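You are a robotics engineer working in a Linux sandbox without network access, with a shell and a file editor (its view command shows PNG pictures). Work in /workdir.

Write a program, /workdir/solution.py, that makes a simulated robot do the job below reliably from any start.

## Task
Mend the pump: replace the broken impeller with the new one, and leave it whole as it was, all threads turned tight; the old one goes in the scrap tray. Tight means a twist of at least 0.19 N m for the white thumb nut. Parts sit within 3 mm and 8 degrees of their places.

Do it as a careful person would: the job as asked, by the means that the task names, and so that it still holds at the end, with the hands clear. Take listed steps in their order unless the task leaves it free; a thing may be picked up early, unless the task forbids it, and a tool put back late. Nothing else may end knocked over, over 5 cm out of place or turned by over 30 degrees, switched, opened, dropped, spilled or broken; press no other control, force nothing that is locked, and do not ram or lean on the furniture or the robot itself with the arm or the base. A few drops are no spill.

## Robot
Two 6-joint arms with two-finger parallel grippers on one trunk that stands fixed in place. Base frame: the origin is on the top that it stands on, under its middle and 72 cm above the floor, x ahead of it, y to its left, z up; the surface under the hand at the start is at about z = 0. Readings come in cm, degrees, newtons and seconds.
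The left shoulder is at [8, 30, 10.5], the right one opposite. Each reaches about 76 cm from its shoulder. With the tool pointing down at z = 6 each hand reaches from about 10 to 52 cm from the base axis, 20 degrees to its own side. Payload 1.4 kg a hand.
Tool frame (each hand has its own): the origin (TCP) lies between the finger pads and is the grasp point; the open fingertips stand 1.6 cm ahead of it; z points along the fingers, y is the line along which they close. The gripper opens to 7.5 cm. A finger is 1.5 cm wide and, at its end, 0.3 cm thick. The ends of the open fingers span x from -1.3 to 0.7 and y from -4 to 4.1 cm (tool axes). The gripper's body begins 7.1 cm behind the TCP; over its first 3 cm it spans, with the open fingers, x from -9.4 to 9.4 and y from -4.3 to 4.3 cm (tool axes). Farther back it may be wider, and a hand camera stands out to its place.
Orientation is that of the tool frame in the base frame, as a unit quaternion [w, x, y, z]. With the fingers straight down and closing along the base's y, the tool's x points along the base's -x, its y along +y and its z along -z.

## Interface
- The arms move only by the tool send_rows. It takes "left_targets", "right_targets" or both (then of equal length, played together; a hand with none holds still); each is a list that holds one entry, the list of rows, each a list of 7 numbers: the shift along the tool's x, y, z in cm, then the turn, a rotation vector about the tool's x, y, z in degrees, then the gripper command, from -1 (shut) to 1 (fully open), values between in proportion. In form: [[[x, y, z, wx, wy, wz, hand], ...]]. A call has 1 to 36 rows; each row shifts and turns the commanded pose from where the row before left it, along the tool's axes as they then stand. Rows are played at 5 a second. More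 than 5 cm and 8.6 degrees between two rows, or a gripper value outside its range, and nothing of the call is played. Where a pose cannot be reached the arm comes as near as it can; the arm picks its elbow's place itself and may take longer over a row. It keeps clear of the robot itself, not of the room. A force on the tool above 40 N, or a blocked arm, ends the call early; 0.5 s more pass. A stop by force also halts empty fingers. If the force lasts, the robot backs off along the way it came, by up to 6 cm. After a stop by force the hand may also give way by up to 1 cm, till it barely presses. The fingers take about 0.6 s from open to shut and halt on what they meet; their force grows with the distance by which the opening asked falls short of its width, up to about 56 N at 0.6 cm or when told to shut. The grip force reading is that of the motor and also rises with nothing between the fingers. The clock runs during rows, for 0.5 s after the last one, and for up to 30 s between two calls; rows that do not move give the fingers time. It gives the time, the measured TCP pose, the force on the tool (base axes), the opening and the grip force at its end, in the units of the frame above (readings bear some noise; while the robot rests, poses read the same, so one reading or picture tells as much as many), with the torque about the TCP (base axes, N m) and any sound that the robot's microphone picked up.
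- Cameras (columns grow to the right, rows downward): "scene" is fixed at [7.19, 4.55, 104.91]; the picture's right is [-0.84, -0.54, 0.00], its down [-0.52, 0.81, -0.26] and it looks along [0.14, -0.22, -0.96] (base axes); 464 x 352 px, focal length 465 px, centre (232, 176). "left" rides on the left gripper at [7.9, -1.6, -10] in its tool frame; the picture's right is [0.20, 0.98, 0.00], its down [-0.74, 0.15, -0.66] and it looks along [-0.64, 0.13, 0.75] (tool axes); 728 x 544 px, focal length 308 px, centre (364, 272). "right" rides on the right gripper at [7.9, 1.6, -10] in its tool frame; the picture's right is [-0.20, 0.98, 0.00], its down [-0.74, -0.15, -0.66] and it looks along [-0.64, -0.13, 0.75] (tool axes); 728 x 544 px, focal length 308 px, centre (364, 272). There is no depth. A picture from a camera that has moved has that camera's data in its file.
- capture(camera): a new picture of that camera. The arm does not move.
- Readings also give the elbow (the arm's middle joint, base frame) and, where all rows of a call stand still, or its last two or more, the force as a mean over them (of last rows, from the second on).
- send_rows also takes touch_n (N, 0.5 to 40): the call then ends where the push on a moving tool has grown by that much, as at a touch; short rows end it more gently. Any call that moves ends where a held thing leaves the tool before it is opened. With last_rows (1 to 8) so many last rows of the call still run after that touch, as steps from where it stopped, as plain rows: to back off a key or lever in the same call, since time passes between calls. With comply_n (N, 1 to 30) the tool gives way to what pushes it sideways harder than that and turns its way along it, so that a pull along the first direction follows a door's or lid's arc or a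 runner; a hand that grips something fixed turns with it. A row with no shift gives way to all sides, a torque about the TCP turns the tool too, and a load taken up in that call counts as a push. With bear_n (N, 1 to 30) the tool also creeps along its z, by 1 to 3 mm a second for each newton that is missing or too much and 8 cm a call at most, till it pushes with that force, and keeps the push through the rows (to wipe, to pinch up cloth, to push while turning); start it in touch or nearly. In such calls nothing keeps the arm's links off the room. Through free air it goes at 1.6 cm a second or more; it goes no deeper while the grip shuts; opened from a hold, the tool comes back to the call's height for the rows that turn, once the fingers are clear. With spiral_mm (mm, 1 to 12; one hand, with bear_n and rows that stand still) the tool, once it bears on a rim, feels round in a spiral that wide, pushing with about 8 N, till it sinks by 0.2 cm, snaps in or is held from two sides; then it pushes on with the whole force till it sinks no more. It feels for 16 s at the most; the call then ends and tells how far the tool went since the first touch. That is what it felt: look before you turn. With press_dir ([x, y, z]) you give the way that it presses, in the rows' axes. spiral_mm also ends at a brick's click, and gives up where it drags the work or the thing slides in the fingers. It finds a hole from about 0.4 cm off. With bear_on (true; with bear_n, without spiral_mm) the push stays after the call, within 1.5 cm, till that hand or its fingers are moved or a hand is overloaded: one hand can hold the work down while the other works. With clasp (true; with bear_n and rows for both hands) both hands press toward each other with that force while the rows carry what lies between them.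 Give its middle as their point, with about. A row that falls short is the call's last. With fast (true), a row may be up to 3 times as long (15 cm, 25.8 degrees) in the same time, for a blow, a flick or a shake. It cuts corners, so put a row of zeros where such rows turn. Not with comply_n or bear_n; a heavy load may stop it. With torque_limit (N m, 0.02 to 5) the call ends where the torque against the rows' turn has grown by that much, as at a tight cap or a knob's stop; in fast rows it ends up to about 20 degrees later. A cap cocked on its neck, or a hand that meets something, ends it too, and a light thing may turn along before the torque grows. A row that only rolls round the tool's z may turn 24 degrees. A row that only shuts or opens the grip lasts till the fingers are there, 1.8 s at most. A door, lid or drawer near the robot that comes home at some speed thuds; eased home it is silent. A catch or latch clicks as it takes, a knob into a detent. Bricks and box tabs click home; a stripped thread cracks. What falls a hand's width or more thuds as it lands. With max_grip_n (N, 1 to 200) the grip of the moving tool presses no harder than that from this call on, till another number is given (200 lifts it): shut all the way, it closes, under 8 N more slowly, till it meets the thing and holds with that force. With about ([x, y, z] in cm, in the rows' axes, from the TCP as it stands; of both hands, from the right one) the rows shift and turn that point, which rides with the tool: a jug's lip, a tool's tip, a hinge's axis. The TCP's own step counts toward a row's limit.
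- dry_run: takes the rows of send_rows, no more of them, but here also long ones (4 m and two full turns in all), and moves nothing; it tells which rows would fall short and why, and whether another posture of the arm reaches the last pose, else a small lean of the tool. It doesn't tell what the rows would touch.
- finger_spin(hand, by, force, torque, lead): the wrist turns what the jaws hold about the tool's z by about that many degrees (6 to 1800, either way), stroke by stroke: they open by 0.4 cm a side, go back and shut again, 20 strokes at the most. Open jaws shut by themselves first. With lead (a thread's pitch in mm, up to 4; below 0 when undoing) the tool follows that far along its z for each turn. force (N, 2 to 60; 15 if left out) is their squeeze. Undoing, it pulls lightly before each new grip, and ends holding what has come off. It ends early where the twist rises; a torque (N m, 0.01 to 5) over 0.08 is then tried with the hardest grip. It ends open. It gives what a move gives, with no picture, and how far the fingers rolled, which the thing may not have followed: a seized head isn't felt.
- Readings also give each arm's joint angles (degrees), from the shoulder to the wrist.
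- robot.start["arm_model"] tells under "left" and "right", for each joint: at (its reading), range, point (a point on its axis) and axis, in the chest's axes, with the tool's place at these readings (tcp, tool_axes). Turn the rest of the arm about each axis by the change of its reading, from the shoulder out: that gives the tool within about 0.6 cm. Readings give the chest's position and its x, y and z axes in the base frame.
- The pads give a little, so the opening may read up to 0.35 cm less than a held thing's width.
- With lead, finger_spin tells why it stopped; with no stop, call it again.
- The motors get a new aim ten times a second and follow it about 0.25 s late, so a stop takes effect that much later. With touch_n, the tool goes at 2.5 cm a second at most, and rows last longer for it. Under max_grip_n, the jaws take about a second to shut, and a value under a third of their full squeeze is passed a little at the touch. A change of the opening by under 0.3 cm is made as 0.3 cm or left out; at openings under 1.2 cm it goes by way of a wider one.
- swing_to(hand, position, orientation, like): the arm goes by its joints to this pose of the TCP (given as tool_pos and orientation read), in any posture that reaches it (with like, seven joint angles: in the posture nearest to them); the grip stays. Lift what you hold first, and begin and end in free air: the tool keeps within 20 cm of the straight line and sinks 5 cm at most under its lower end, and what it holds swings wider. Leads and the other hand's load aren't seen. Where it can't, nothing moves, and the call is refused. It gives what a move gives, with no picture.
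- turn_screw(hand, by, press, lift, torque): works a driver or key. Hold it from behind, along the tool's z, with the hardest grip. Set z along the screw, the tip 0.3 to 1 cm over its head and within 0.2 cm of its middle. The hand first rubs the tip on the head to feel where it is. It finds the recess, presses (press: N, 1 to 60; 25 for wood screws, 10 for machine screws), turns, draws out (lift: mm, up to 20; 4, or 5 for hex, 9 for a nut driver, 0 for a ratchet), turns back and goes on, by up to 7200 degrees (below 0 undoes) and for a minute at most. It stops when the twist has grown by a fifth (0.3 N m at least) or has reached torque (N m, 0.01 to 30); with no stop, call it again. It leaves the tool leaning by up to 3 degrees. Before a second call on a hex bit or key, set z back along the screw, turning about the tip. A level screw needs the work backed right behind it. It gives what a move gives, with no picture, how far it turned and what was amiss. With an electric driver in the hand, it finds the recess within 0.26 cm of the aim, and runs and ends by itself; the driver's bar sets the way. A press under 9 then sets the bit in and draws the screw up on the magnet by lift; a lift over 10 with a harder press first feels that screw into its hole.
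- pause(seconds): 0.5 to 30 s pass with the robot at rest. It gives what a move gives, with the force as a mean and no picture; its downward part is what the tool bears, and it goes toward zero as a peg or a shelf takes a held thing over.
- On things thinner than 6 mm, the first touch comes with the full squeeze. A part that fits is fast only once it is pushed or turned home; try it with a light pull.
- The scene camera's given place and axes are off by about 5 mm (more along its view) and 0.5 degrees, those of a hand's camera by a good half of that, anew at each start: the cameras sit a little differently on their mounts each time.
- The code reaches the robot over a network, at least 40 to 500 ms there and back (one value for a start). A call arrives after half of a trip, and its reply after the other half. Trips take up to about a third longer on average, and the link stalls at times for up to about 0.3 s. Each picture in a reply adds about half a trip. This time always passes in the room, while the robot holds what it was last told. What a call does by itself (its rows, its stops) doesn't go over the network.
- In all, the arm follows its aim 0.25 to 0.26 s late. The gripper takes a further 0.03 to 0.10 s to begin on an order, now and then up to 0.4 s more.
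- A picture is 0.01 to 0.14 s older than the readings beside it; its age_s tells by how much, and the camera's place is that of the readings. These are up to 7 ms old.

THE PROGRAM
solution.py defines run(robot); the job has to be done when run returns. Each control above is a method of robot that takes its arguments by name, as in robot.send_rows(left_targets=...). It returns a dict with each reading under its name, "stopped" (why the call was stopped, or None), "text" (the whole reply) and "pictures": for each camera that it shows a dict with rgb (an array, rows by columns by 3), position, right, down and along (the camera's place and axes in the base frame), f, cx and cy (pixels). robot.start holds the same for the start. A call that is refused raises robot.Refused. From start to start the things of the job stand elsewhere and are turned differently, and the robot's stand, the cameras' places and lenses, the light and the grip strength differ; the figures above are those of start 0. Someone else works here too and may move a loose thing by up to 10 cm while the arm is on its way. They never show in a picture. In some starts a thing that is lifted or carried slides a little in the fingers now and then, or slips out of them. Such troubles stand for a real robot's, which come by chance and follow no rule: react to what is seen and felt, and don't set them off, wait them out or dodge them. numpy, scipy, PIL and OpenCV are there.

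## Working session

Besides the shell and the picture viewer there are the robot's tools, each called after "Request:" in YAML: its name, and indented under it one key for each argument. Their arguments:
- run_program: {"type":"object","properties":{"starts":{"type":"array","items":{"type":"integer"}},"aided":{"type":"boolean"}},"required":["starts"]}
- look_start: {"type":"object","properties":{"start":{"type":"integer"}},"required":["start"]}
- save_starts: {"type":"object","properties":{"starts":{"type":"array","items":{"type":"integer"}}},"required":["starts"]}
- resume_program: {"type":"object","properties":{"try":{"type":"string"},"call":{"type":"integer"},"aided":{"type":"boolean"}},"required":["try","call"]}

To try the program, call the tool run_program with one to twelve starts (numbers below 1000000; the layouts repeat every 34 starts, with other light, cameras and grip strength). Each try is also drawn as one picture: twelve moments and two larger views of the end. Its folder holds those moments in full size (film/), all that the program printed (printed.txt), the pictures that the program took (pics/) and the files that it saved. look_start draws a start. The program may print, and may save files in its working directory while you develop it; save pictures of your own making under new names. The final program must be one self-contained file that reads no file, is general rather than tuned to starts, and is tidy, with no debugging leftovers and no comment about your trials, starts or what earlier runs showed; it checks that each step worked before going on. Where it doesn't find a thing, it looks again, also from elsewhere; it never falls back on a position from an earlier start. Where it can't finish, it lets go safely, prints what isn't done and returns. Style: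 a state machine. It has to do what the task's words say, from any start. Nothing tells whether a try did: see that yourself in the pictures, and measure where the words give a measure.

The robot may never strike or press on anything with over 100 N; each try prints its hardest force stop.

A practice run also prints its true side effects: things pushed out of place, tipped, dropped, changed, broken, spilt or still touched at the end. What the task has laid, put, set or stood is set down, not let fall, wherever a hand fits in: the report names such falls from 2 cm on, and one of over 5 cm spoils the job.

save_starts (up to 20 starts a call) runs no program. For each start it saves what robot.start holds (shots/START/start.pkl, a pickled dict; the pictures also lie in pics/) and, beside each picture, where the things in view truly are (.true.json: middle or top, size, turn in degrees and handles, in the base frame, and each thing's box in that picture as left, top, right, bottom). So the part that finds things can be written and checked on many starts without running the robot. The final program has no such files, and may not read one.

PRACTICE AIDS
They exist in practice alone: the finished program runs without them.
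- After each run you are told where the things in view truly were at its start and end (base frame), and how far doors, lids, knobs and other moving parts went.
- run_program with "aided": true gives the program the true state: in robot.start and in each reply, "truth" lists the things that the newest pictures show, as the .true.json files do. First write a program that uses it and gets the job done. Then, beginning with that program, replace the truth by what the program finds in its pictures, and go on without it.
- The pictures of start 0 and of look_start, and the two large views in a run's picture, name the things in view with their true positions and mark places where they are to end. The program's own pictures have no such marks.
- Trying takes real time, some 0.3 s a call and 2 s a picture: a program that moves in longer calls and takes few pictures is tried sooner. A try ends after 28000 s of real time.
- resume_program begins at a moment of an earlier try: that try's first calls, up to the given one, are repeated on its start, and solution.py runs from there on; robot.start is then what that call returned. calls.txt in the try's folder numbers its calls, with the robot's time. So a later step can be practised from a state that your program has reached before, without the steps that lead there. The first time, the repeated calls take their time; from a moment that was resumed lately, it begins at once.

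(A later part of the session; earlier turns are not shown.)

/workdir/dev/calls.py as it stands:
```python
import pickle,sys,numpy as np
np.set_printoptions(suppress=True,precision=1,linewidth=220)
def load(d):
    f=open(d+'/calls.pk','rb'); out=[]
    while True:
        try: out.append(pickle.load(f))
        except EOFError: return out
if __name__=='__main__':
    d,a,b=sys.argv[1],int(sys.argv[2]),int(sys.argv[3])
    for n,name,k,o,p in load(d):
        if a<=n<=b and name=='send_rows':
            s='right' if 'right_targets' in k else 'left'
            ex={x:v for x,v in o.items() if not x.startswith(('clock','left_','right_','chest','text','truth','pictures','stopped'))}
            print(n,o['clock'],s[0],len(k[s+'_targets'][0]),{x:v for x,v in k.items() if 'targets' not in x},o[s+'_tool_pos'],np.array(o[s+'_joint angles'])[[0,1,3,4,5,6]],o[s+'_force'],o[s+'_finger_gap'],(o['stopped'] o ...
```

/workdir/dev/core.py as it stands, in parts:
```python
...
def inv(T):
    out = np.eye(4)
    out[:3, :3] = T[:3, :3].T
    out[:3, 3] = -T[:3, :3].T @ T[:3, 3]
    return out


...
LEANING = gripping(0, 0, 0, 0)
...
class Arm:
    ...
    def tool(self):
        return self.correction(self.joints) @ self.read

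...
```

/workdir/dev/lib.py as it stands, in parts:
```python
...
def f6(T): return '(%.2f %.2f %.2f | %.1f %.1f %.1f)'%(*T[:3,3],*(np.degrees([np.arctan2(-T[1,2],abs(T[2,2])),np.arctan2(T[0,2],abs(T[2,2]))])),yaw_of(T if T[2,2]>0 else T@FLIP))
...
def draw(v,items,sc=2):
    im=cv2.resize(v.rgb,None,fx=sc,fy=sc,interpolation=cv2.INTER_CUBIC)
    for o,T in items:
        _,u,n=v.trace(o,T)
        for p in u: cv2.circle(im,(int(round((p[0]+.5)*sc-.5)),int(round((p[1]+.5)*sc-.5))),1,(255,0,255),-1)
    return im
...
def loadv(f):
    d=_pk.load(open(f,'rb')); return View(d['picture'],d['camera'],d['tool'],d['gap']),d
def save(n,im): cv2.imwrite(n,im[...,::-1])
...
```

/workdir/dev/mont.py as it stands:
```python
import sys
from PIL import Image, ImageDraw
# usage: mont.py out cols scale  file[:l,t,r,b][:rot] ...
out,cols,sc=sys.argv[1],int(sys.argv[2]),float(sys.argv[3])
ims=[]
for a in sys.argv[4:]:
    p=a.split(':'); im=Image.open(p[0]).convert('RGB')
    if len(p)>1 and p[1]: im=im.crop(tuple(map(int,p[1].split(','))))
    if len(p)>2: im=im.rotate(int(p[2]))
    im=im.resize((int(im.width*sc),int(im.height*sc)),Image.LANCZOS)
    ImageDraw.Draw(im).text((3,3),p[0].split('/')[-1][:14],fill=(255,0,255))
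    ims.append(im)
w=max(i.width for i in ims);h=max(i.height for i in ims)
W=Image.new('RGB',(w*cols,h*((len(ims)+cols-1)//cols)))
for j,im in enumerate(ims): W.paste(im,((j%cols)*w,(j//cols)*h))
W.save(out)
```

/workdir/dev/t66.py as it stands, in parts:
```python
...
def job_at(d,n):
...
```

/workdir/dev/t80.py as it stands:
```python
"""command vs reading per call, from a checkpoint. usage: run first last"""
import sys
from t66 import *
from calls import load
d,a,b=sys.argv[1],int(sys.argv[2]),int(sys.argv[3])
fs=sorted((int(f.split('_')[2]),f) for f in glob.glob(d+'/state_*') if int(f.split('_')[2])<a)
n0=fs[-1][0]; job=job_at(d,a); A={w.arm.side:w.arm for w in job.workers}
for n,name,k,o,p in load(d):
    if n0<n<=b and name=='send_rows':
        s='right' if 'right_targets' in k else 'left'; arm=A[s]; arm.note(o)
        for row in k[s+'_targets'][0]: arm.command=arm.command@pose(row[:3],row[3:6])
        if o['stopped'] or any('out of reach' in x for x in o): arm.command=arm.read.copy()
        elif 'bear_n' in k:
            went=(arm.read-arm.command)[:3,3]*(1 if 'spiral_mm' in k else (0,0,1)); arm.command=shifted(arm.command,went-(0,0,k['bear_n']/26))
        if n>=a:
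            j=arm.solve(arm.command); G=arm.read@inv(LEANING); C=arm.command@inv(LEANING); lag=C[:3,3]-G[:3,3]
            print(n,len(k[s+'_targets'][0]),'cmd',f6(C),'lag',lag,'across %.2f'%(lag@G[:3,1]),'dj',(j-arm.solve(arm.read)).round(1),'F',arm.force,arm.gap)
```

```bash
cd /workdir; python3 dev/t80.py runs/034_start1029 234 295 | cut -c1-175; python3 dev/mont.py /tmp/a.png 2 1.0 runs/034_start1029/v243_pump.png runs/034_start1029/v250_pump.png runs/034_start1029/v258_pump.png runs/034_start1029/v290_pump.png
```

```text
234 13 cmd (18.35 -2.61 15.36 | 4.4 -2.9 59.5) lag [0.3 0.1 0.2] across -0.19 dj [-0.5  0.6 -1.   0.5 -0.1  0.7] F [-1.1 -3.1 -2.9] 1.68
236 4 cmd (18.23 -2.22 13.76 | 4.4 -2.9 60.1) lag [ 0.4  0.1 -0.1] across -0.27 dj [-0.7  0.7 -0.3 -0.2 -0.2  0.3] F [0.3 0.2 0.4] 1.68
237 4 cmd (18.56 -2.19 13.38 | 4.1 -3.1 59.6) lag [ 0.4  0.1 -0.1] across -0.30 dj [-0.7  0.2  0.  -0.6 -0.1  0.3] F [-0.7 -0.5 -0.3] 1.68
238 4 cmd (18.69 -2.15 13.33 | 4.2 -3.4 59.3) lag [ 0.4  0.1 -0.1] across -0.28 dj [-0.7  0.3 -0.1 -0.3 -0.2  0.4] F [-0.2  2.9  1. ] 1.68
239 4 cmd (18.69 -2.20 13.32 | 4.2 -3.4 59.1) lag [ 0.3  0.  -0.1] across -0.21 dj [-0.7  0.2 -0.  -0.3 -0.3  0.5] F [0.6 1.7 2.4] 1.68
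240 4 cmd (18.63 -2.23 13.33 | 4.2 -3.3 59.1) lag [0.3 0.1 0. ] across -0.22 dj [-0.7  0.3 -0.3 -0.2 -0.3  0.6] F [1.2 3.9 1.4] 1.68
241 4 cmd (18.64 -2.18 13.37 | 4.2 -3.3 58.9) lag [0.3 0.1 0.1] across -0.16 dj [-0.5  0.5 -0.6  0.1 -0.1  0.6] F [1.1 1.2 0.4] 1.68
242 4 cmd (18.61 -2.14 13.41 | 4.1 -3.3 59.0) lag [0.2 0.1 0. ] across -0.13 dj [-0.4  0.6 -0.8  0.4 -0.   0.7] F [-0.1 -1.1 -2.1] 1.68
244 4 cmd (18.58 -2.19 13.43 | 3.9 -3.3 58.9) lag [ 0.2 -0.1 -0. ] across -0.22 dj [-0.6  0.4 -0.4  0.5 -0.1  0.7] F [-2.6 -2.4 -1.9] 1.68
245 4 cmd (18.57 -2.37 13.37 | 3.7 -3.2 58.7) lag [ 0.2 -0.1  0. ] across -0.21 dj [-0.5  0.4 -0.6  0.7  0.   0.7] F [1.4 1.8 2. ] 1.68
246 4 cmd (18.56 -2.41 13.40 | 3.6 -3.2 58.7) lag [ 0.2 -0.2  0.1] across -0.24 dj [-0.7  0.4 -0.6  0.7 -0.4  0.4] F [ 0.8  1.5 -0.8] 1.68
247 4 cmd (18.58 -2.45 13.44 | 3.6 -3.1 58.7) lag [ 0.1 -0.1 -0.1] across -0.15 dj [-0.5  0.3 -0.2  0.3 -0.4  0.3] F [-1.6 -1.8 -2.1] 1.68
248 4 cmd (18.52 -2.45 13.33 | 3.6 -3.0 58.9) lag [ 0.1 -0.1 -0.2] across -0.12 dj [-0.5  0.2  0.2  0.  -0.4  0.2] F [-0.2 -0.7  0.4] 1.68
249 4 cmd (18.48 -2.46 13.24 | 3.6 -3.0 59.1) lag [ 0.2  0.1 -0. ] across -0.09 dj [-0.5  0.3 -0.2 -0.1 -0.6 -0. ] F [1.7 2.6 2.2] 1.68
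251 4 cmd (18.68 -2.07 13.08 | 2.0 -2.6 60.3) lag [ 0.1 -0.1 -0. ] across -0.12 dj [-0.4  0.5 -0.5  0.7 -0.4 -0.4] F [-1.3 -3.  -2.1] 1.68
252 4 cmd (18.68 -2.09 13.00 | 0.8 -2.4 61.2) lag [ 0.2 -0.1 -0.1] across -0.19 dj [-0.5  0.5 -0.4  0.5 -0.4 -0.6] F [-1.3 -2.5 -2.9] 1.68
253 4 cmd (18.74 -2.10 12.97 | 0.3 -2.3 61.6) lag [ 0.1 -0.1 -0.1] across -0.15 dj [-0.4  0.7 -0.7  0.7 -0.3 -0.5] F [-1. -3. -2.] 1.68
254 4 cmd (18.72 -2.09 12.92 | -0.1 -2.3 61.9) lag [ 0.1 -0.1 -0.1] across -0.12 dj [-0.2  0.4 -0.4  0.6 -0.1 -0.3] F [-1.4 -3.4 -2.3] 1.68
255 4 cmd (18.67 -2.12 12.93 | -0.2 -2.3 61.9) lag [ 0.1 -0.2 -0.1] across -0.12 dj [-0.2  0.4 -0.4  0.7 -0.  -0.2] F [1.1 0.8 0.5] 1.68
256 4 cmd (18.64 -2.14 12.93 | -0.3 -2.3 61.9) lag [ 0.  -0.2 -0.1] across -0.11 dj [-0.1  0.5 -0.4  0.8  0.1 -0.1] F [0.3 0.5 0.3] 1.68
259 3 cmd (18.40 -2.35 12.68 | -0.8 -2.8 61.9) lag [ 0.3 -0.1  0. ] across -0.29 dj [-0.6  0.4 -0.5  0.5  0.   0.2] F [-0.2 -1.  -1.3] 1.68
260 3 cmd (18.50 -2.38 12.32 | -1.2 -3.3 61.9) lag [ 0.4 -0.1 -0.3] across -0.35 dj [-0.5  0.5  0.1 -0.2  0.5  0.2] F [-0.1 -1.   7.2] 1.68
261 7 cmd (18.50 -2.38 12.40 | -1.2 -3.3 61.9) lag [ 0.3 -0.1 -0.2] across -0.34 dj [-0.5  0.6 -0.2  0.1  0.4  0.2] F [-1.   0.3  7.2] 1.68
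262 5 cmd (18.44 -2.19 12.21 | -1.2 -3.3 61.9) lag [ 0.   0.  -0.3] across 0.03 dj [-0.  -1.2  2.1 -2.1 -0.1 -0.1] F [-2.5 -1.2 13.3] 1.68
263 5 cmd (18.57 -2.36 13.00 | -1.6 -3.8 61.9) lag [-0.4 -0.8  0.1] across -0.04 dj [ 0.3 -1.7  1.5  0.3  0.3  0.2] F [0.7 3.  1. ] 1.68
264 3 cmd (18.23 -2.11 13.75 | 4.4 -2.9 59.9) lag [-0.7 -0.5  0. ] across 0.32 dj [ 0.4 -1.7  1.6  0.  -0.2  1.6] F [-0.4  3.3  1.8] 1.68
265 4 cmd (17.83 -2.51 13.57 | 4.4 -2.8 59.4) lag [-0.6 -0.6  0.1] across 0.24 dj [ 0.3 -2.2  1.9 -0.2 -0.1  1.4] F [1.2 2.8 1. ] 1.68
266 4 cmd (17.74 -2.70 13.59 | 4.5 -2.9 59.1) lag [-0.6 -0.7  0. ] across 0.19 dj [ 0.3 -2.3  2.2 -0.2 -0.   1.6] F [0.8 3.3 2. ] 1.68
267 4 cmd (17.73 -2.81 13.56 | 4.5 -3.0 58.9) lag [-0.6 -0.7  0.1] across 0.17 dj [ 0.3 -2.3  1.9 -0.1  0.   1.3] F [2.  2.8 0.9] 1.68
268 4 cmd (17.76 -2.80 13.61 | 4.6 -3.1 58.9) lag [-0.5 -0.7  0.1] across 0.12 dj [ 0.3 -1.8  1.5  0.3  0.1  1.4] F [1.5 1.  0.3] 1.68
269 4 cmd (17.79 -2.83 13.56 | 4.3 -3.1 58.9) lag [-0.5 -0.7  0. ] across 0.07 dj [ 0.3 -1.7  1.5  0.4  0.2  1.4] F [ 0.3 -2.4 -1.6] 1.68
270 4 cmd (17.82 -2.88 13.52 | 4.1 -3.1 58.8) lag [-0.5 -0.8 -0. ] across 0.02 dj [ 0.2 -1.6  1.5  0.6  0.3  1.4] F [-1.3 -3.1 -1. ] 1.68
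272 4 cmd (17.83 -3.00 13.47 | 3.9 -3.1 58.7) lag [-0.5 -0.9 -0.1] across -0.02 dj [ 0.1 -1.7  1.7  0.6 -0.   1. ] F [ 0.4 -1.6 -0.6] 1.68
273 4 cmd (17.83 -3.11 13.42 | 3.7 -3.0 58.9) lag [-0.6 -0.9 -0.1] across 0.06 dj [ 0.3 -1.8  1.8  0.6 -0.   0.8] F [-1.4 -3.  -2.8] 1.68
274 4 cmd (17.75 -3.16 13.41 | 3.6 -3.0 59.2) lag [-0.6 -1.  -0.1] across 0.06 dj [ 0.3 -1.9  1.8  0.7  0.   0.7] F [0.5 1.5 1. ] 1.68
275 4 cmd (17.70 -3.21 13.41 | 3.6 -3.0 59.4) lag [-0.6 -1.  -0. ] across -0.03 dj [ 0.1 -1.9  1.7  0.8 -0.1  0.5] F [1.1 1.5 0.7] 1.68
276 4 cmd (17.76 -3.26 13.45 | 3.5 -3.0 59.5) lag [-0.6 -1.   0. ] across -0.04 dj [ 0.1 -2.1  1.8  0.7 -0.2  0.2] F [-0.6  1.   0.5] 1.68
277 4 cmd (17.77 -3.29 13.48 | 3.6 -3.0 59.7) lag [-0.6 -1.1  0. ] across -0.06 dj [ 0.  -2.2  1.8  0.7 -0.3  0. ] F [0.2 0.8 0.5] 1.68
279 4 cmd (17.78 -3.35 13.56 | 3.6 -3.0 59.9) lag [-0.7 -1.   0.1] across 0.12 dj [ 0.3 -2.   1.6  1.  -0.3  0.3] F [0.7 2.6 0.2] 1.68
280 4 cmd (17.65 -3.34 13.58 | 3.6 -2.9 60.0) lag [-0.8 -0.9 -0. ] across 0.21 dj [ 0.5 -1.9  1.6  0.9 -0.2  0.6] F [-1.2 -2.1 -1.5] 1.68
281 4 cmd (17.57 -3.27 13.55 | 3.6 -2.8 60.0) lag [-0.8 -0.9 -0. ] across 0.20 dj [ 0.4 -1.9  1.7  0.8 -0.2  0.8] F [ 0.1 -2.4 -1.7] 1.68
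282 4 cmd (17.57 -3.25 13.51 | 3.6 -2.7 59.8) lag [-0.8 -0.9 -0.1] across 0.21 dj [ 0.4 -1.8  1.7  0.8 -0.3  0.9] F [-0.6 -1.2 -1.5] 1.68
283 4 cmd (17.56 -3.24 13.47 | 3.6 -2.7 59.7) lag [-0.7 -0.9 -0.1] across 0.14 dj [ 0.2 -1.9  1.8  0.7 -0.3  1. ] F [-0.5  0.4  0.5] 1.68
284 4 cmd (17.61 -3.26 13.46 | 3.6 -2.7 59.5) lag [-0.7 -0.9 -0. ] across 0.12 dj [ 0.2 -1.9  1.7  0.8 -0.3  1. ] F [ 0.3 -2.7 -1. ] 1.68
286 3 cmd (17.66 -3.13 13.32 | 3.2 -3.1 59.6) lag [-0.5 -0.9 -0.1] across -0.01 dj [ 0.1 -1.6  1.6  0.5  0.1  1.2] F [0.9 0.1 1.3] 1.68
287 3 cmd (17.81 -3.04 13.17 | 2.7 -3.6 59.6) lag [-0.5 -0.8 -0. ] across 0.07 dj [ 0.3 -1.8  1.8  0.2  0.2  1.2] F [-1.1 -3.3 -1.8] 1.68
288 3 cmd (17.82 -2.96 13.03 | 2.4 -4.1 59.6) lag [-0.5 -0.7 -0.1] across 0.05 dj [ 0.3 -1.7  1.9 -0.   0.4  1.3] F [-0.1 -2.2  0.6] 1.68
289 3 cmd (17.86 -2.89 12.89 | 2.0 -4.6 59.6) lag [-0.5 -0.7 -0.1] across 0.05 dj [ 0.4 -1.6  1.8  0.2  0.6  1.5] F [-0.9 -1.9  0.2] 1.68
291 3 cmd (17.87 -2.94 12.74 | 1.6 -5.0 59.6) lag [-0.5 -0.8 -0.2] across 0.06 dj [ 0.3 -1.7  1.9  0.1  0.2  1.2] F [0.8 0.6 1.1] 1.68
292 3 cmd (17.86 -2.99 12.61 | 1.2 -5.5 59.6) lag [-0.4 -0.8 -0.2] across 0.01 dj [ 0.3 -1.7  1.9  0.1  0.3  1.2] F [0.7 0.8 3.1] 1.68
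293 3 cmd (17.91 -3.01 12.48 | 0.8 -6.0 59.6) lag [-0.4 -0.8 -0.3] across -0.04 dj [ 0.2 -1.5  1.9  0.1  0.3  1.3] F [-1.3 -1.3  7.9] 1.68
294 7 cmd (17.91 -3.01 12.52 | 0.8 -6.0 59.6) lag [-0.4 -0.8 -0.2] across -0.05 dj [ 0.1 -1.5  1.8  0.2  0.3  1.3] F [0.1 0.2 8.7] 1.68
295 5 cmd (18.57 -2.14 12.32 | 0.8 -6.0 59.6) lag [ 0.   0.1 -0.3] across 0.04 dj [-0.  -1.9  2.8 -2.9 -0.1  0. ] F [-3.  -2.2 11.6] 1.68
```

View /tmp/a.png

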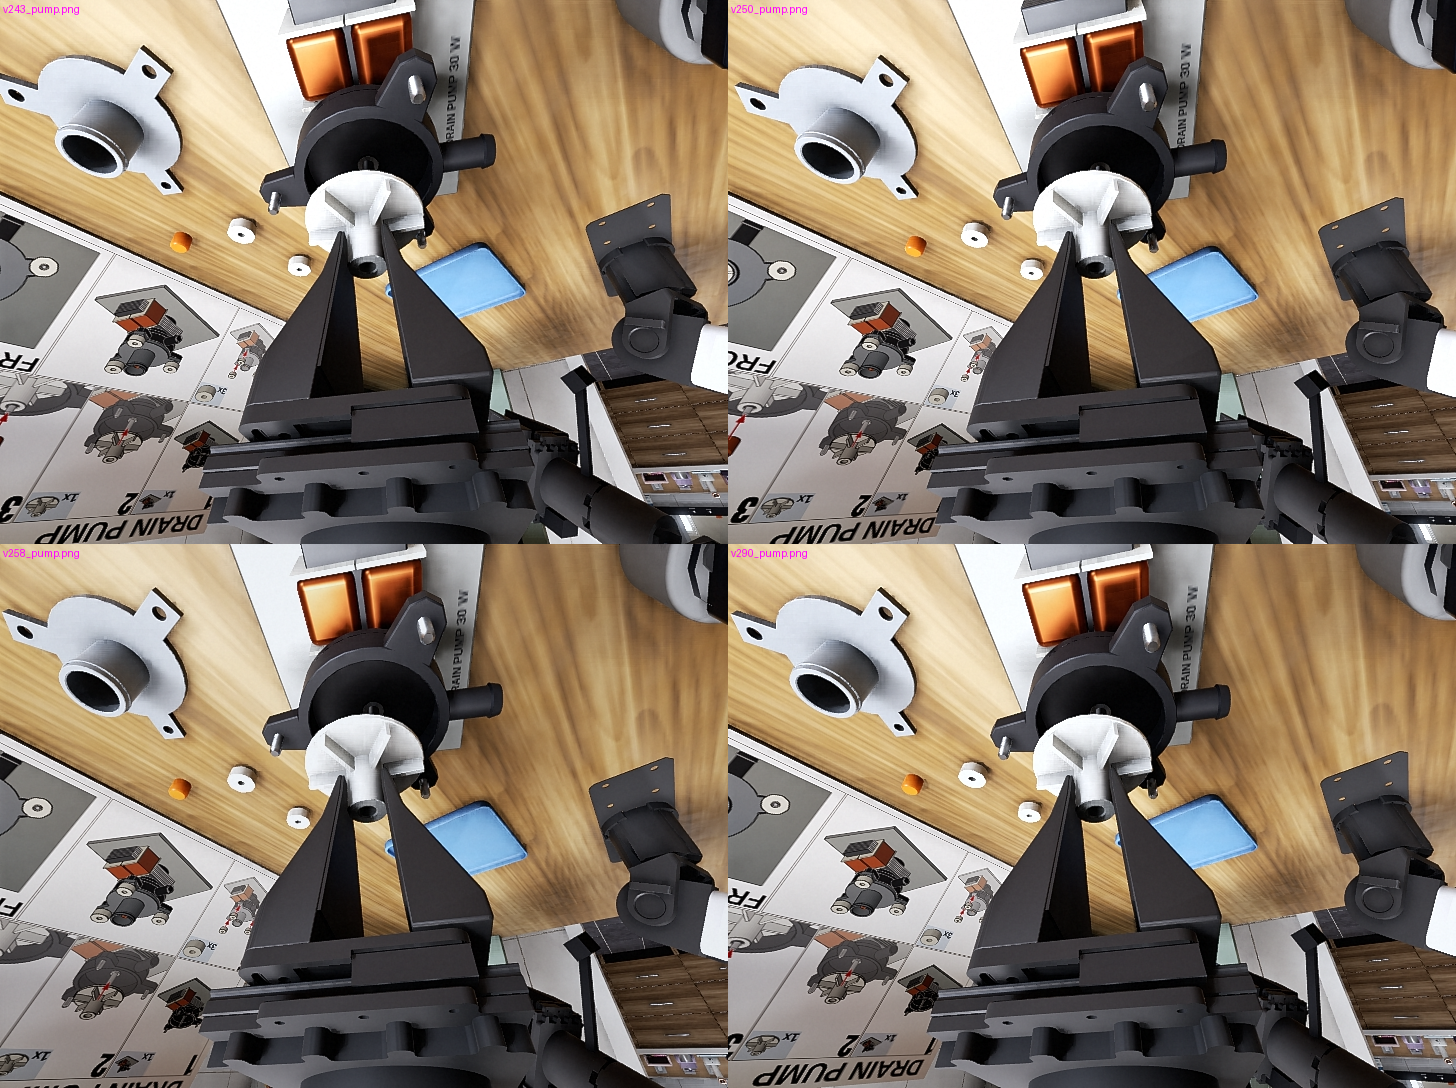

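```bash
cd /workdir; sed -n 1,356p src/b_vision.py
```

```text
# ---------------------------------------------------------------- outlines in pictures

class Outline:
    """Points and tangents along a thing's edges, and upright cylinders that may hide them."""

    def __init__(self, middle=0.0, mouths=()):
        self.mouths = mouths  # the heights at which a hole along its axis opens
        self.points = np.zeros((0, 3))
        self.tangents = np.zeros((0, 3))
        self.flanks = np.zeros(0)  # how far a point stands aside from its axis, as seen by the eye
        self.solids = []
        self.middle = np.array([0, 0, middle], float)

    @property
    def size(self):
        return float(np.linalg.norm(self.points - self.middle, axis=1).mean())

    def add(self, points, tangents, flanks=0.0):
        self.points = np.vstack([self.points, points])
        self.tangents = np.vstack([self.tangents, tangents])
        self.flanks = np.concatenate([self.flanks, np.zeros(len(points)) + flanks])
        return self

    def ring(self, centre, radius, count, arc=(0, 360)):
        a = np.radians(arc[0] + (np.arange(count) + 0.5) / count * (arc[1] - arc[0]))
        rim = np.stack([np.cos(a), np.sin(a), 0 * a], 1)
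        return self.add(np.add(centre, radius * rim), np.cross([0, 0, 1], rim))

    def line(self, a, b, count, flank=0.0):
        a, b = np.array(a, float), np.array(b, float)
        t = (np.arange(count)[:, None] + 0.5) / count
        return self.add(a + t * (b - a), np.tile((b - a) / norm(b - a), (count, 1)), flank)

    def box(self, x0, x1, y0, y1, z, spacing, corner=0.0):
        for y in (y0, y1):
            self.line((x0 + corner, y, z), (x1 - corner, y, z), int((x1 - x0) / spacing))
        for x in (x0, x1):
            self.line((x, y0 + corner, z), (x, y1 - corner, z), int((y1 - y0) / spacing))
        return self

    def solid(self, x, y, radius, low, high):
        self.solids.append((x, y, radius, low, high))
        return self

    def pillar(self, x, y, radius, low, high, count):
        """An upright cylinder and its two flanks."""
        for flank in (-radius, radius):
            self.line((x, y, low), (x, y, high), count, flank)
        return self.solid(x, y, radius - 0.04, low, high)

    def join(self, other, place, edges=True):
        if edges:
            self.add(apply(place, other.points), other.tangents @ place[:3, :3].T, other.flanks)
        for x, y, radius, low, high in other.solids:
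            x, y, z = apply(place, (x, y, 0))
            self.solid(x, y, radius, low + z, high + z)
        return self

    def seen_from(self, eye):
        sight = eye[:2] - self.points[:, :2]
        reach = np.maximum(np.linalg.norm(sight, axis=1), 1e-6)
        sine = np.clip(self.flanks / reach, -1, 1)[:, None]
        aside = (sight[:, ::-1] * (-1, 1) * np.sqrt(1 - sine ** 2) + sight * sine) / reach[:, None]
        return self.points + np.pad(aside * self.flanks[:, None], ((0, 0), (0, 1)))


def behind_cylinders(points, eye, solids):
    sight = eye - points
    hidden = np.zeros(len(points), bool)
    flat = sight[:, :2]
    rise = np.where(np.abs(sight[:, 2]) < 1e-6, 1e-6, sight[:, 2])
    for x, y, radius, low, high in solids:
        levels = (low - points[:, 2]) / rise, (high - points[:, 2]) / rise
        first, last = np.maximum(np.minimum(*levels), 0.003), np.minimum(np.maximum(*levels), 1.0)
        start = points[:, :2] - (x, y)
        t = -(start * flat).sum(1) / ((flat * flat).sum(1) + 1e-9)
        t = np.clip(t, first, np.maximum(first, last))
        hidden |= (last > first) & (np.linalg.norm(start + t[:, None] * flat, axis=1) < radius)
    return hidden


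def behind_fingers(points, eye, gap):
    """Which points (tool axes) the fingers or the gripper's body hide from the eye."""
    hidden = np.zeros(len(points), bool)
    sight = eye - points
    pieces = [[(0, 0, 1, -6.3), (1, 0, 0, 1.5)]]
    for side in (-1, 1):
        common = [(1, 0, 0, 0.7), (0, -side, 0, 0.05 - gap / 2), (0, 0, 1, 1.7), (-1, 0, 0.95, 2.1)]
        pieces.append(common + [(0, side, 0.2, gap / 2 + 0.66)])
        pieces.append(common + [(0, side, 0.43, gap / 2 + 0.36), (0, 0, 1, -0.8)])
    for planes in pieces:
        planes = np.array(planes, float)
        room = planes[:, 3] - points @ planes[:, :3].T
        rate = sight @ planes[:, :3].T
        t = room / np.where(np.abs(rate) < 1e-9, 1e-9, rate)
        enter = np.where(rate < 0, t, 0).max(1)
        leave = np.where(rate >= 0, t, 1).min(1)
        hidden |= leave > np.maximum(enter, 0) + 0.002
    return hidden


class Fit(NamedTuple):
    place: np.ndarray
    count: int      # of the outline's points that are in view
    score: float    # the share of them that lie on edges
    support: float  # the same, weighted by how near and clear the edges are


def best_of(fits):
    return max(fits, key=lambda fit: fit.support)


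class View:
    """A picture with its camera's pose; for a hand's camera also the tool's pose and opening."""

    def __init__(self, picture, camera=None, tool=None, gap=None):
        self.rgb = np.ascontiguousarray(picture["rgb"])
        self.camera = camera_pose(picture) if camera is None else camera
        self.tool, self.gap = tool, gap
        self.f = picture["f"]
        self.centre = np.array([picture["cx"], picture["cy"]]) - 0.5
        self.size = np.array(self.rgb.shape[1::-1])

    @cached_property
    def smooth(self):
        return cv2.GaussianBlur(self.rgb.astype(np.float32), (0, 0), 0.8)

    @cached_property
    def slopes(self):
        toned = 16 * np.sqrt(self.smooth + 12)
        return cv2.Sobel(toned, cv2.CV_32F, 1, 0) / 8, cv2.Sobel(toned, cv2.CV_32F, 0, 1) / 8

    @property
    def eye(self):
        return self.camera[:3, 3]

    def project(self, points):
        q = (np.asarray(points) - self.eye) @ self.camera[:3, :3]
        return self.centre + self.f * q[..., :2] / np.maximum(q[..., 2:], 0.1)

    def ray(self, pixels):
        q = (np.asarray(pixels, float) - self.centre) / self.f
        return np.concatenate([q, np.ones(q.shape[:-1] + (1,))], -1) @ self.camera[:3, :3].T

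    def depths(self, point, distances):
        """Steps for find, along the line of sight to a point."""
        sight = (point - self.eye) / norm(point - self.eye)
        return [np.concatenate([distance * sight, np.zeros(3)]) for distance in distances]

    def slant(self, point):
        """The angle between the line of sight to a point and the vertical."""
        sight = self.eye - point
        return bearing((sight[2], norm(sight[:2])))

    def shows(self, points):
        """Which points lie in the picture and clear of the hand."""
        pixels = self.project(points)
        seen = ((pixels > 3) & (pixels < self.size - 4)).all(1)
        if self.tool is not None:
            back = inv(self.tool)
            seen &= ~behind_fingers(apply(back, points), apply(back, self.eye), self.gap)
        return seen

    def colours(self, points):
        """The logarithms of red, green and blue at a list or grid of points."""
        pixels = self.project(points).astype(np.float32)
        colours = cv2.remap(self.smooth, pixels.reshape(len(pixels), -1, 2), None, cv2.INTER_LINEAR)
        return np.log(colours + 10).reshape(*pixels.shape[:-1], 3)

    def hues(self, points):
        """Those of red to green and of blue to green."""
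        return self.colours(points) @ [(1, 0), (-1, -1), (0, 1)]

    def filled(self, outline, place):
        """How bright the mouth of a thing's hole is against its rim: near 0 if the hole is there, 0.5 if none shows."""
        eye = apply(inv(place), self.eye) - outline.middle
        for z in outline.mouths:
            if eye[2] * np.sign(z - outline.middle[2]) > 0.3 * norm(eye):
                rings = (apply(place, [(*polar(radius, a), z) for a in range(0, 360, 30)]) for radius in (0.1, 0.48))
                hole, rim = (np.median(self.colours(ring).mean(1)) for ring in rings)
                return min(float(np.exp(hole - rim)), 1.2)
        return 0.5

    def trace(self, outline, place):
        """The visible points of an outline: their places, pixels and normals in the picture."""
        eye = apply(inv(place), self.eye)
        points = outline.seen_from(eye)
        seen = self.shows(apply(place, points)) & ~behind_cylinders(points, eye, outline.solids)
        points = points[seen]
        pixels = self.project(apply(place, points))
        along = self.project(apply(place, points + 0.01 * outline.tangents[seen])) - pixels
        along /= np.linalg.norm(along, axis=1, keepdims=True) + 1e-12
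        return points, pixels, along[:, ::-1] * (-1, 1)

    @cached_property
    def edge_maps(self):
        """For twelve directions: how clear an edge lies within a pixel or two."""
        gx, gy = self.slopes
        xx, yy, xy = (gx * gx).mean(2), (gy * gy).mean(2), (gx * gy).mean(2)
        maps = []
        for angle in range(0, 180, 15):
            c, s = polar(1, angle).astype(np.float32)
            across = np.maximum(c * c * xx + 2 * c * s * xy + s * s * yy, 0)
            edge = np.maximum(np.sqrt(across) - 1.5 * np.sqrt(np.maximum(xx + yy - across, 0)), 0)
            edge = cv2.dilate(edge / (edge + 3.5), np.ones((3, 3), np.uint8))
            maps.append(cv2.GaussianBlur(edge, (0, 0), 1.5))
        return np.array(maps)

    def nearest_edges(self, pixels, normals, reach):
        """How far along each normal the likeliest edge lies, and how clear it is (0 to 1)."""
        steps = np.arange(-reach - 0.5, reach + 0.51, 0.5)
        grid = (pixels[:, None] + steps[:, None] * normals[:, None]).astype(np.float32)
        gx, gy = (cv2.remap(g, grid, None, cv2.INTER_CUBIC) for g in self.slopes)
        nx, ny = normals[:, 0, None, None], normals[:, 1, None, None]
        across = np.sqrt(((gx * nx + gy * ny) ** 2).mean(2))
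        along = np.sqrt(((gy * nx - gx * ny) ** 2).mean(2))
        mid = across[:, 1:-1]
        peak = (mid >= across[:, :-2]) & (mid > across[:, 2:]) & (mid > 2 * along[:, 1:-1]) & (mid > 1.2)
        merit = peak * mid / (mid + 5) * np.exp(-(steps[1:-1] / reach) ** 2)
        best, rows = merit.argmax(1) + 1, np.arange(len(pixels))
        a, b, c = (across[rows, best + k] for k in (-1, 0, 1))
        between = np.clip(0.5 * (a - c) / (a - 2 * b + c - 1e-9), -1, 1)
        return steps[best] + 0.5 * between, (merit.max(1) > 0) * b / (b + 5)

    def refine(self, outline, place, prior, sigma, reaches=(4, 3, 2, 1.5)):
        """Draw an outline onto the picture's edges; sigma is how far it may lie from the prior."""
        stiffness = 1 / np.square(sigma)
        small = np.array([1e-3] * 3 + [1e-2] * 3)
        for reach in reaches:
            points, pixels, normals = self.trace(outline, place)
            if len(points) < 8:
                break
            away, weight = self.nearest_edges(pixels, normals, reach)
            goal = pixels + away[:, None] * normals

            def miss(T):
                return ((self.project(apply(T, points)) - goal) * normals).sum(1)

            slope = np.stack([(miss(displaced(place, d, outline.middle)) - miss(place)) / d.sum()
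                              for d in np.diag(small)], 1)
            for _ in range(4):
                error = miss(place)
                w = weight / (1 + (error / (0.35 * reach)) ** 2) ** 2
                drift = displacement(prior, place, outline.middle)
                step = np.linalg.solve(slope.T @ (slope * w[:, None]) + np.diag(stiffness),
                                       -slope.T @ (w * error) - stiffness * drift)
                place = displaced(place, step, outline.middle)
        return self.judge(outline, place)

    def judge(self, outline, place):
        _, pixels, normals = self.trace(outline, place)
        if len(pixels) < 8:
            return Fit(place, 0, 0.0, 0.0)
        away, weight = self.nearest_edges(pixels, normals, 1.5)
        score = float(np.mean((weight > 0) & (np.abs(away) < 1.0)))
        return Fit(place, len(pixels), score, float(np.mean(np.sqrt(weight) * np.exp(-away ** 2))))

    def crosswise(self, outline, place):
        """The support of those edges alone that run across most of the others; one straight line gives none."""
        _, pixels, normals = self.trace(outline, place)
        if len(pixels) < 8:
            return 0.0
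        away, weight = self.nearest_edges(pixels, normals, 1.5)
        across = (normals @ np.linalg.eigh(normals.T @ normals)[1][:, 0]) ** 2
        return float(np.average(np.sqrt(weight) * np.exp(-away ** 2), weights=across + 1e-9))

    def candidates(self, outline, guesses, reach, level, least=12):
        """Slide the outline over the picture from each guess, level or across the sight; the best poses come first."""
        reach, stride = int(reach), 2 if reach > 20 else 1
        maps = np.pad(self.edge_maps, ((0, 0), (reach, reach), (reach, reach)))
        found = []
        for guess in guesses:
            _, pixels, normals = self.trace(outline, guess)
            if len(pixels) < 12:
                continue
            bins = np.round(np.arctan2(normals[:, 1], normals[:, 0]) * 12 / np.pi).astype(int) % 12
            total = sum(maps[k, y:y + 2 * reach + 1:stride, x:x + 2 * reach + 1:stride]
                        for k, (x, y) in zip(bins, np.round(pixels).astype(int))) / max(len(pixels), least)
            row, column = np.unravel_index(total.argmax(), total.shape)
            middle = apply(guess, outline.middle)
            ray, sight = self.ray(self.project(middle) + stride * np.array([column, row]) - reach), middle - self.eye
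            normal = np.array([0, 0, -1]) if level else sight
            moved = ray * (normal @ sight) / max(normal @ ray, 1e-3)
            found.append((float(total[row, column]), shifted(guess, moved - sight)))
        return [place for _, place in sorted(found, key=lambda item: -item[0])]

    def find(self, outline, prior, sigma, reach, variants=((0,) * 6,), tries=4):
        """The best fit of an outline within reach pixels of the prior and its variants."""
        guesses = [displaced(prior, np.array(v, float), outline.middle) for v in variants]
        starts = self.candidates(outline, guesses, reach, sigma[2] < sigma[0])[:tries]
        if 0 < reach < 20:
            starts.append(prior)
        fits = [self.refine(outline, start, prior, sigma) for start in starts]
        return self.polish(outline, best_of(fits or [self.judge(outline, prior)]), prior, sigma)

    def polish(self, outline, fit, prior, sigma):
        """Start afresh from poses close to a fit for as long as that finds a better one."""
        hop = np.minimum([0, 0, 0.3] + [7 / outline.size] * 3, sigma)
        hops = np.vstack([np.diag(hop)[2:], hop * [(0, 0, a, b, c, 0) for a in (-1, 0, 1) for b in (-1, 1) for c in (-1, 1)],
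                          -np.diag(hop)[2:]])
        for _ in range(4):
            guesses = [displaced(fit.place, step, outline.middle) for step in hops]
            starts = self.candidates(outline, guesses, 5, sigma[2] < sigma[0])[:5]
            better = best_of([fit] + [self.refine(outline, start, prior, sigma, (2.5, 2, 1.5)) for start in starts])
            if better.support < fit.support + 0.005:
                break
            fit = better
        return fit

    def locate(self, outline, prior, least, turns=(0,)):
        """Fit a level thing near its prior pose; the search widens while the fit scores under least."""
        fit = self.find(outline, prior, (1, 1, 0.3, 1.5, 1.5, 4), 14, spread_over(yaw=turns), 6)
        for reach, heights, tilts in ((60, (-0.6, 0, 0.6), (-1.5, 1.5)),
                                      (130, np.linspace(-1.4, 1.4, 5), (-4.5, -1.5, 1.5, 4.5))):
            if fit.score < least:
                steps = spread_over(heights, tilts, turns if len(turns) > 1 else (-4, 0, 4))
                fit = best_of([fit, self.find(outline, prior, (3, 3, heights[-1], 5, 5, 5), reach, steps, 10)])
        return fit

    def in_depth(self, outline, prior, reach):
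        """Fit a small thing that may be nearer or farther than its prior pose."""
        depths = self.depths(apply(prior, outline.middle), np.linspace(-0.6, 0.6, 5))
        return self.find(outline, prior, (0.5, 0.5, 0.5, 0.3, 0.3, 10), reach, depths)

    def hunt(self, outline, spots, spacing, attitudes, sigma, tries, alike=12, likely=lambda place: True):
        """Likely fits near any of the spots, in any of the attitudes, no more than alike in one place; the best first."""
        guesses = [shifted(attitude, spot) for spot in spots for attitude in attitudes]
        reach = min(0.6 * spacing * self.f / min((norm(self.eye - spot) for spot in spots), default=1), 60)
        starts, middles = [], np.zeros((0, 3))
        for start in self.candidates(outline, guesses, reach, True, 0.4 * len(outline.points)):
            middle = apply(start, outline.middle)
            if len(starts) < tries and (np.linalg.norm(middles - middle, axis=1) < 1.5).sum() < alike and likely(start):
                starts, middles = starts + [start], np.vstack([middles, middle])
        return sorted((self.refine(outline, start, start, sigma) for start in starts), key=lambda fit: -fit.support)


def grid(xs, ys, spacing):
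    """Points on the table."""
    return [np.array([x, y, 0.0]) for x in np.arange(xs[0], xs[1] + 0.1, spacing)
            for y in np.arange(ys[0], ys[1] + 0.1, spacing)]


def turned(yaws):
    return [upright(0, 0, 0, yaw) for yaw in yaws]


def camera_pose(picture):
    axes = np.array([picture["right"], picture["down"], picture["along"]], float).T
    return pose(picture["position"], np.degrees(Rotation.from_matrix(axes).as_rotvec()))


def spread_over(z=(0,), tilt=(0,), yaw=(0,)):
    """Steps for View.find: every mix of these heights, tilts and turns."""
    return [(0, 0, dz, a, b, c) for dz in z for a in tilt for b in tilt for c in yaw]
```

```bash
cd /workdir; cat > dev/t81.py <<'E'
from t66 import *
d='runs/034_start1029'; job=job_at(d,230); p=job.bench.new; ims=[]
for n in (233,243,250,258,271,278):
    v,D=loadv(f'{d}/v{n}_load.pkl'); print(n,f6(inv(v.tool@inv(LEANING))@D['P']))
    im=draw(v,[(p.outline,D['P'])],4)[150*4:290*4,290*4:440*4]; ims.append(im)
save('/tmp/a.png',np.vstack([np.hstack(ims[:3]),np.hstack(ims[3:])]))
E
python3 dev/t81.py; for r in runs/034*; do echo $r $(sed -n '/== fit_new/,/== fit_cap/p' $r/log.txt | grep "see load" | awk '{print $4}' | head -8 | tr '\n' ' '); done
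```

```text
233 (0.32 0.02 -1.19 | 0.3 -1.0 -120.9)
243 (0.45 -0.03 -1.29 | 0.3 -1.0 -121.1)
250 (0.10 0.09 -1.03 | 1.3 -4.6 -123.2)
258 (0.30 0.02 -1.18 | 0.3 -1.1 -120.8)
271 (0.42 -0.03 -1.25 | 0.3 -1.0 -121.1)
278 (0.45 -0.04 -1.29 | 0.3 -1.0 -121.2)
runs/034_start1022 0.65 0.55 0.58 0.61
runs/034_start1024 0.60 0.63 0.59 0.69
runs/034_start1029 0.60 0.52 0.54 0.59 0.53 0.61 0.57 0.50
runs/034_start1032 0.66 0.54 0.60 0.59
runs/034_start1036 0.74 0.69 0.72 0.71
runs/034_start1039 0.67 0.75 0.63 0.68
runs/034_start1042 0.52 0.50 0.52 0.58
runs/034_start1045 0.75 0.74 0.72 0.75
runs/034_start1047 0.55 0.51 0.54 0.54
runs/034_start1050 0.54 0.67 0.64 0.68
runs/034_start1052 0.66 0.63 0.62 0.65
runs/034_start1053 0.60 0.55 0.58 0.60
```

View /tmp/a.png

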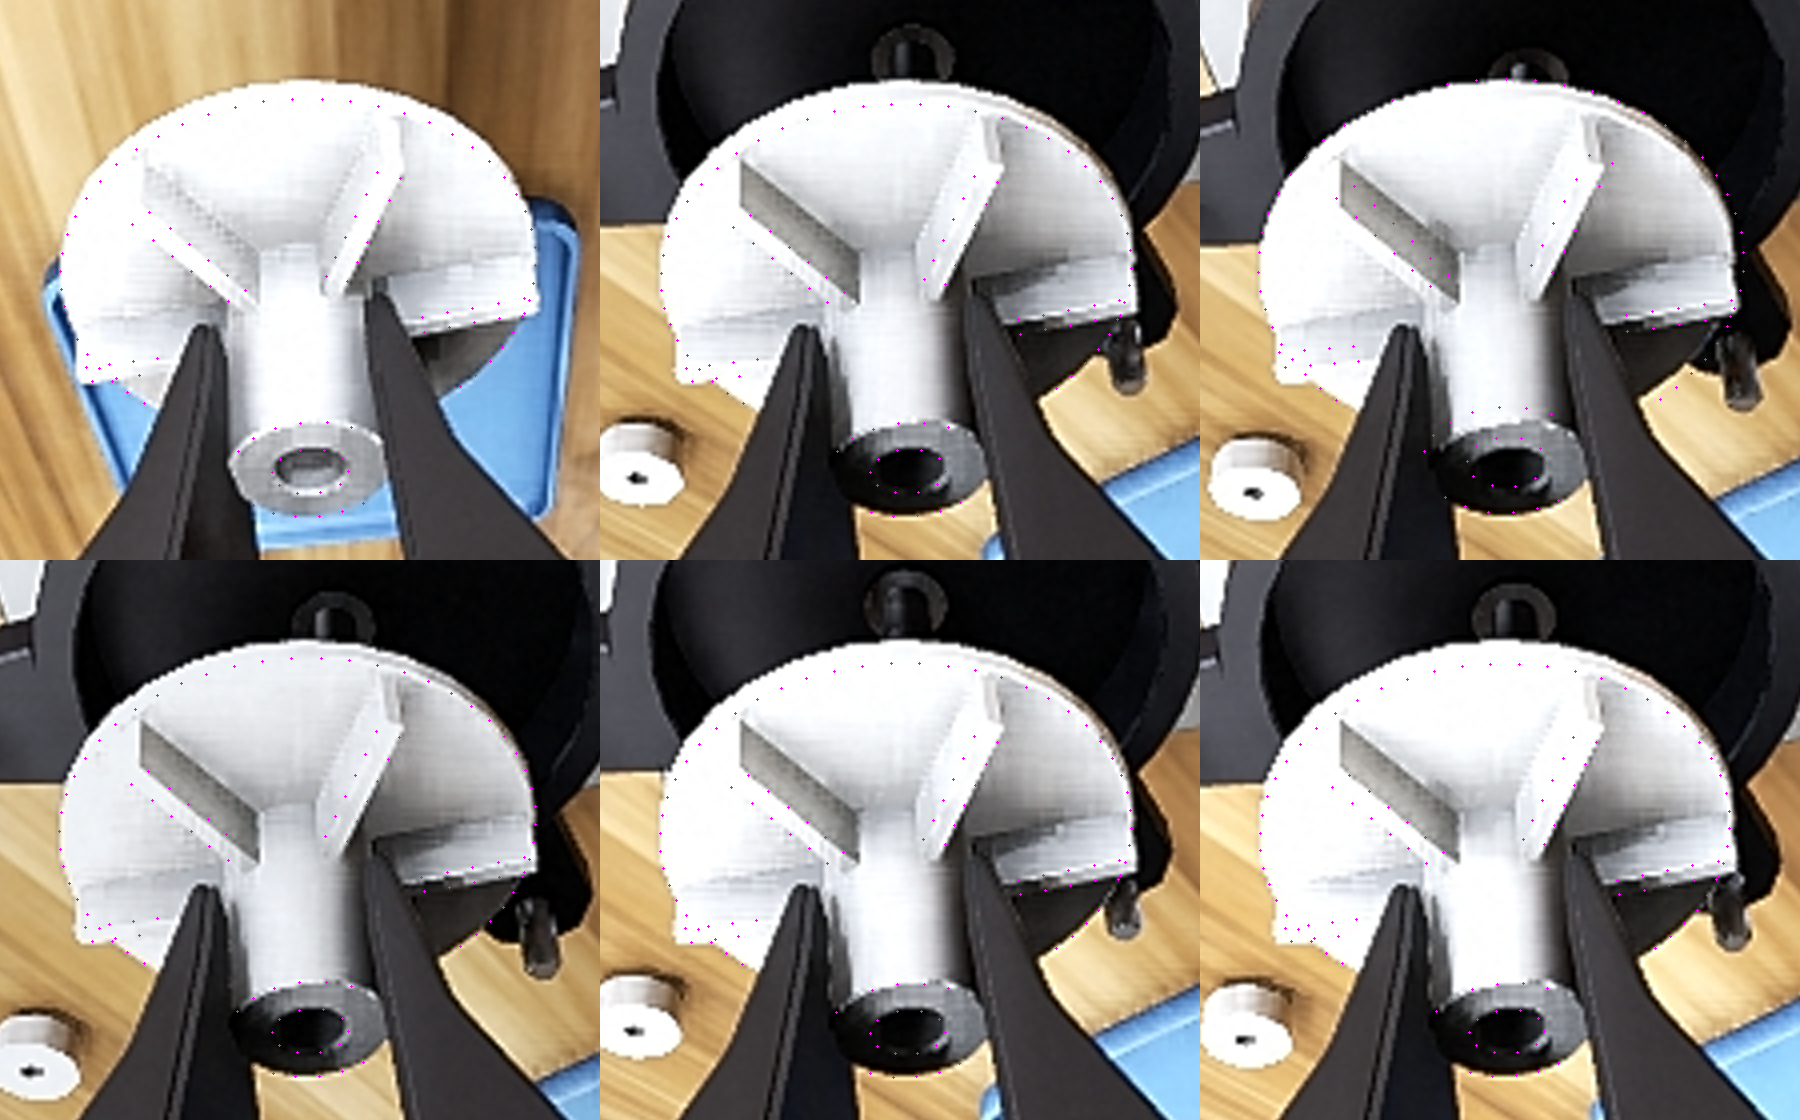

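```bash
cd /workdir; n=$(grep -n "61 N" runs/034_start1052/log.txt | head -1 | cut -d: -f1); sed -n "$((n-14)),$((n+8))p" runs/034_start1052/log.txt | grep -v "firm" | cut -c1-150; echo; grep "see pump\|see first\|== " runs/034_start1039/log.txt | awk '/==/{s=$2} /see/{x=substr($6,2); if (px!="" && ((x-px)^2+($7-py)^2>0.2)) print s,$0; px=x; py=$7}' | cut -c1-120; grep -n "not where" -B6 -A8 runs/034_start1039/log.txt | cut -c1-150
```

```text
  #630 see pump 0.80 n=304 (18.94 -9.95 -0.39 | -0.8 0.7 -148.7) | 
  #631 t=1428.9 stroke (13.28 -9.68 9.93 | 0.8 2.3 167.7) lag=[ 0.49 -0.27 -0.8 ] F=[-3.  -3.  30.4] Tz=-0.08 gap=0.0   | 
screw_on_nut: the fingers did not get thumb nut 3
== back_off #631 t=1428.9
== put_in_order #633 t=1432.7
  #636 see pump 0.77 n=324 (19.14 -9.64 -0.01 | 0.1 0.0 -149.0) | 
  #637 see pump 0.77 n=324 (19.13 -9.64 -0.00 | 0.1 0.0 -149.0) | 
  #637 see seated 0.97 n=60 (13.70 -9.73 8.93 | 0.2 -0.0 -149.0) | 
  #637 proud [ 0.02 -0.03  0.43 -0.13  0.12  0.  ]
== screw_on_nut #637 t=1438.0
  #640 see pump 0.73 n=266 (19.03 -9.64 0.02 | -0.0 0.3 -149.0) | 
  #643 t=1451.3 stroke (13.45 -9.88 9.55 | -1.1 2.0 167.7) lag=[0.33 0.17 0.01] F=[-3.6 -2.5 -0.2] Tz=-0.03 gap=2.38   | 
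  #644 t=1452.7 pull (13.48 -9.71 9.69 | -1.0 2.1 168.6) lag=[0.41 0.04 0.31] F=[ -4.1  -3.1 -13.4] Tz=-0.04 gap=2.38   | 
  #647 see pump 0.79 n=297 (19.04 -9.87 -0.41 | -0.9 0.7 -149.8) | 
screw_on_nut: the right arm was stopped: stopped in row 2 (right hand): the force on the tool passed its limit at 61 N (the readings are from after th
== back_off #648 t=1459.4
== put_in_order #650 t=1462.9
== screw_on_nut #650 t=1462.9
  #653 see pump 0.75 n=270 (19.13 -9.49 0.00 | 0.2 0.3 -149.8) | 
  #656 t=1476.5 stroke (13.75 -9.79 9.20 | -1.0 0.2 167.9) lag=[0.15 0.27 0.36] F=[-2.2 -2.7  1.5] Tz=-0.04 gap=2.38  {'stops so far': '1, the hardest
  #657 t=1477.7 pull (13.76 -9.80 9.23 | -1.3 0.2 168.5) lag=[0.25 0.31 0.39] F=[-0.8 -0.9  1. ] Tz=-0.04 gap=2.38  {'stops so far': '1, the hardest a
  #658 t=1479.1 pull (13.75 -9.73 9.46 | -1.3 0.2 168.6) lag=[0.26 0.25 0.41] F=[-0.5 -2.1 -1.9] Tz=-0.01 gap=2.38  {'stops so far': '1, the hardest a
  #659 t=1480.6 pull (13.81 -9.60 9.71 | -1.0 0.2 168.7) lag=[0.22 0.11 0.41] F=[-0.3 -0.7 -1.2] Tz=-0.02 gap=2.38  {'stops so far': '1, the hardest a

get_ready   #21 see first 0.85 n=325 (22.90 -17.34 -0.01 | 0.2 0.1 -24.8) | 
scrap_old_impeller   #184 see pump 0.92 n=209 (22.09 -17.59 0.12 | -0.0 0.6 -21.7) | 
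screw_on_nut   #457 see pump 0.68 n=284 (21.82 -18.04 -0.04 | -0.5 0.0 -21.2) | 
screw_on_nut   #477 see pump 0.78 n=247 (20.62 -18.60 -0.01 | -0.3 -0.2 -29.9) | 
279-  #345 see pump 0.69 n=202 (22.27 -17.57 -0.04 | 0.0 -0.4 -21.2) | 
280-  #345 see seated 0.88 n=60 (24.24 -12.60 8.42 | 0.1 0.1 -21.2) | 
281-  #345 proud [ 0.08 -0.04 -0.04  0.09  0.18  0.  ]
282-== screw_on_nut #345 t=869.7
283-  #348   made out [(0.31, 1.2, 38, array([27., -5.]))]
284-  #348 pic thumb nut 2
285:screw_on_nut: the thumb nut 2 is not where it was
286-== back_off #348 t=875.4
287-== put_in_order #350 t=881.9
288-  #353   made out [(0.67, 0.1, 0, array([27. , -5.8])), (0.67, 0.1, 0, array([27. , -5.8])), (0.51, 0.5, 38, array([ 45.9, -14.6])), (0.48, 0.39, 
289-  #353 see search 0.83 n=60 (26.97 -5.75 0.03 | 0.0 -0.0 0.2) | 
290-  #355   made out [(0.79, 0.1, 0, array([26.9, -5.8])), (0.79, 0.1, 0, array([26.9, -5.8])), (0.67, 0.1, 38, array([27.7, -5.4])), (0.67, 0.1, 38,
291-  #355 see search 0.92 n=60 (26.92 -5.79 -0.09 | 0.0 0.0 0.2) | 
292-== screw_on_nut #355 t=895.4
293-  #358   made out [(0.59, 0.08, 0, array([27.1, -5.8])), (0.48, 0.08, 90, array([28.4, -6.8])), (0.45, 1.07, 38, array([27.6, -6. ])), (0.43, 1.08
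```

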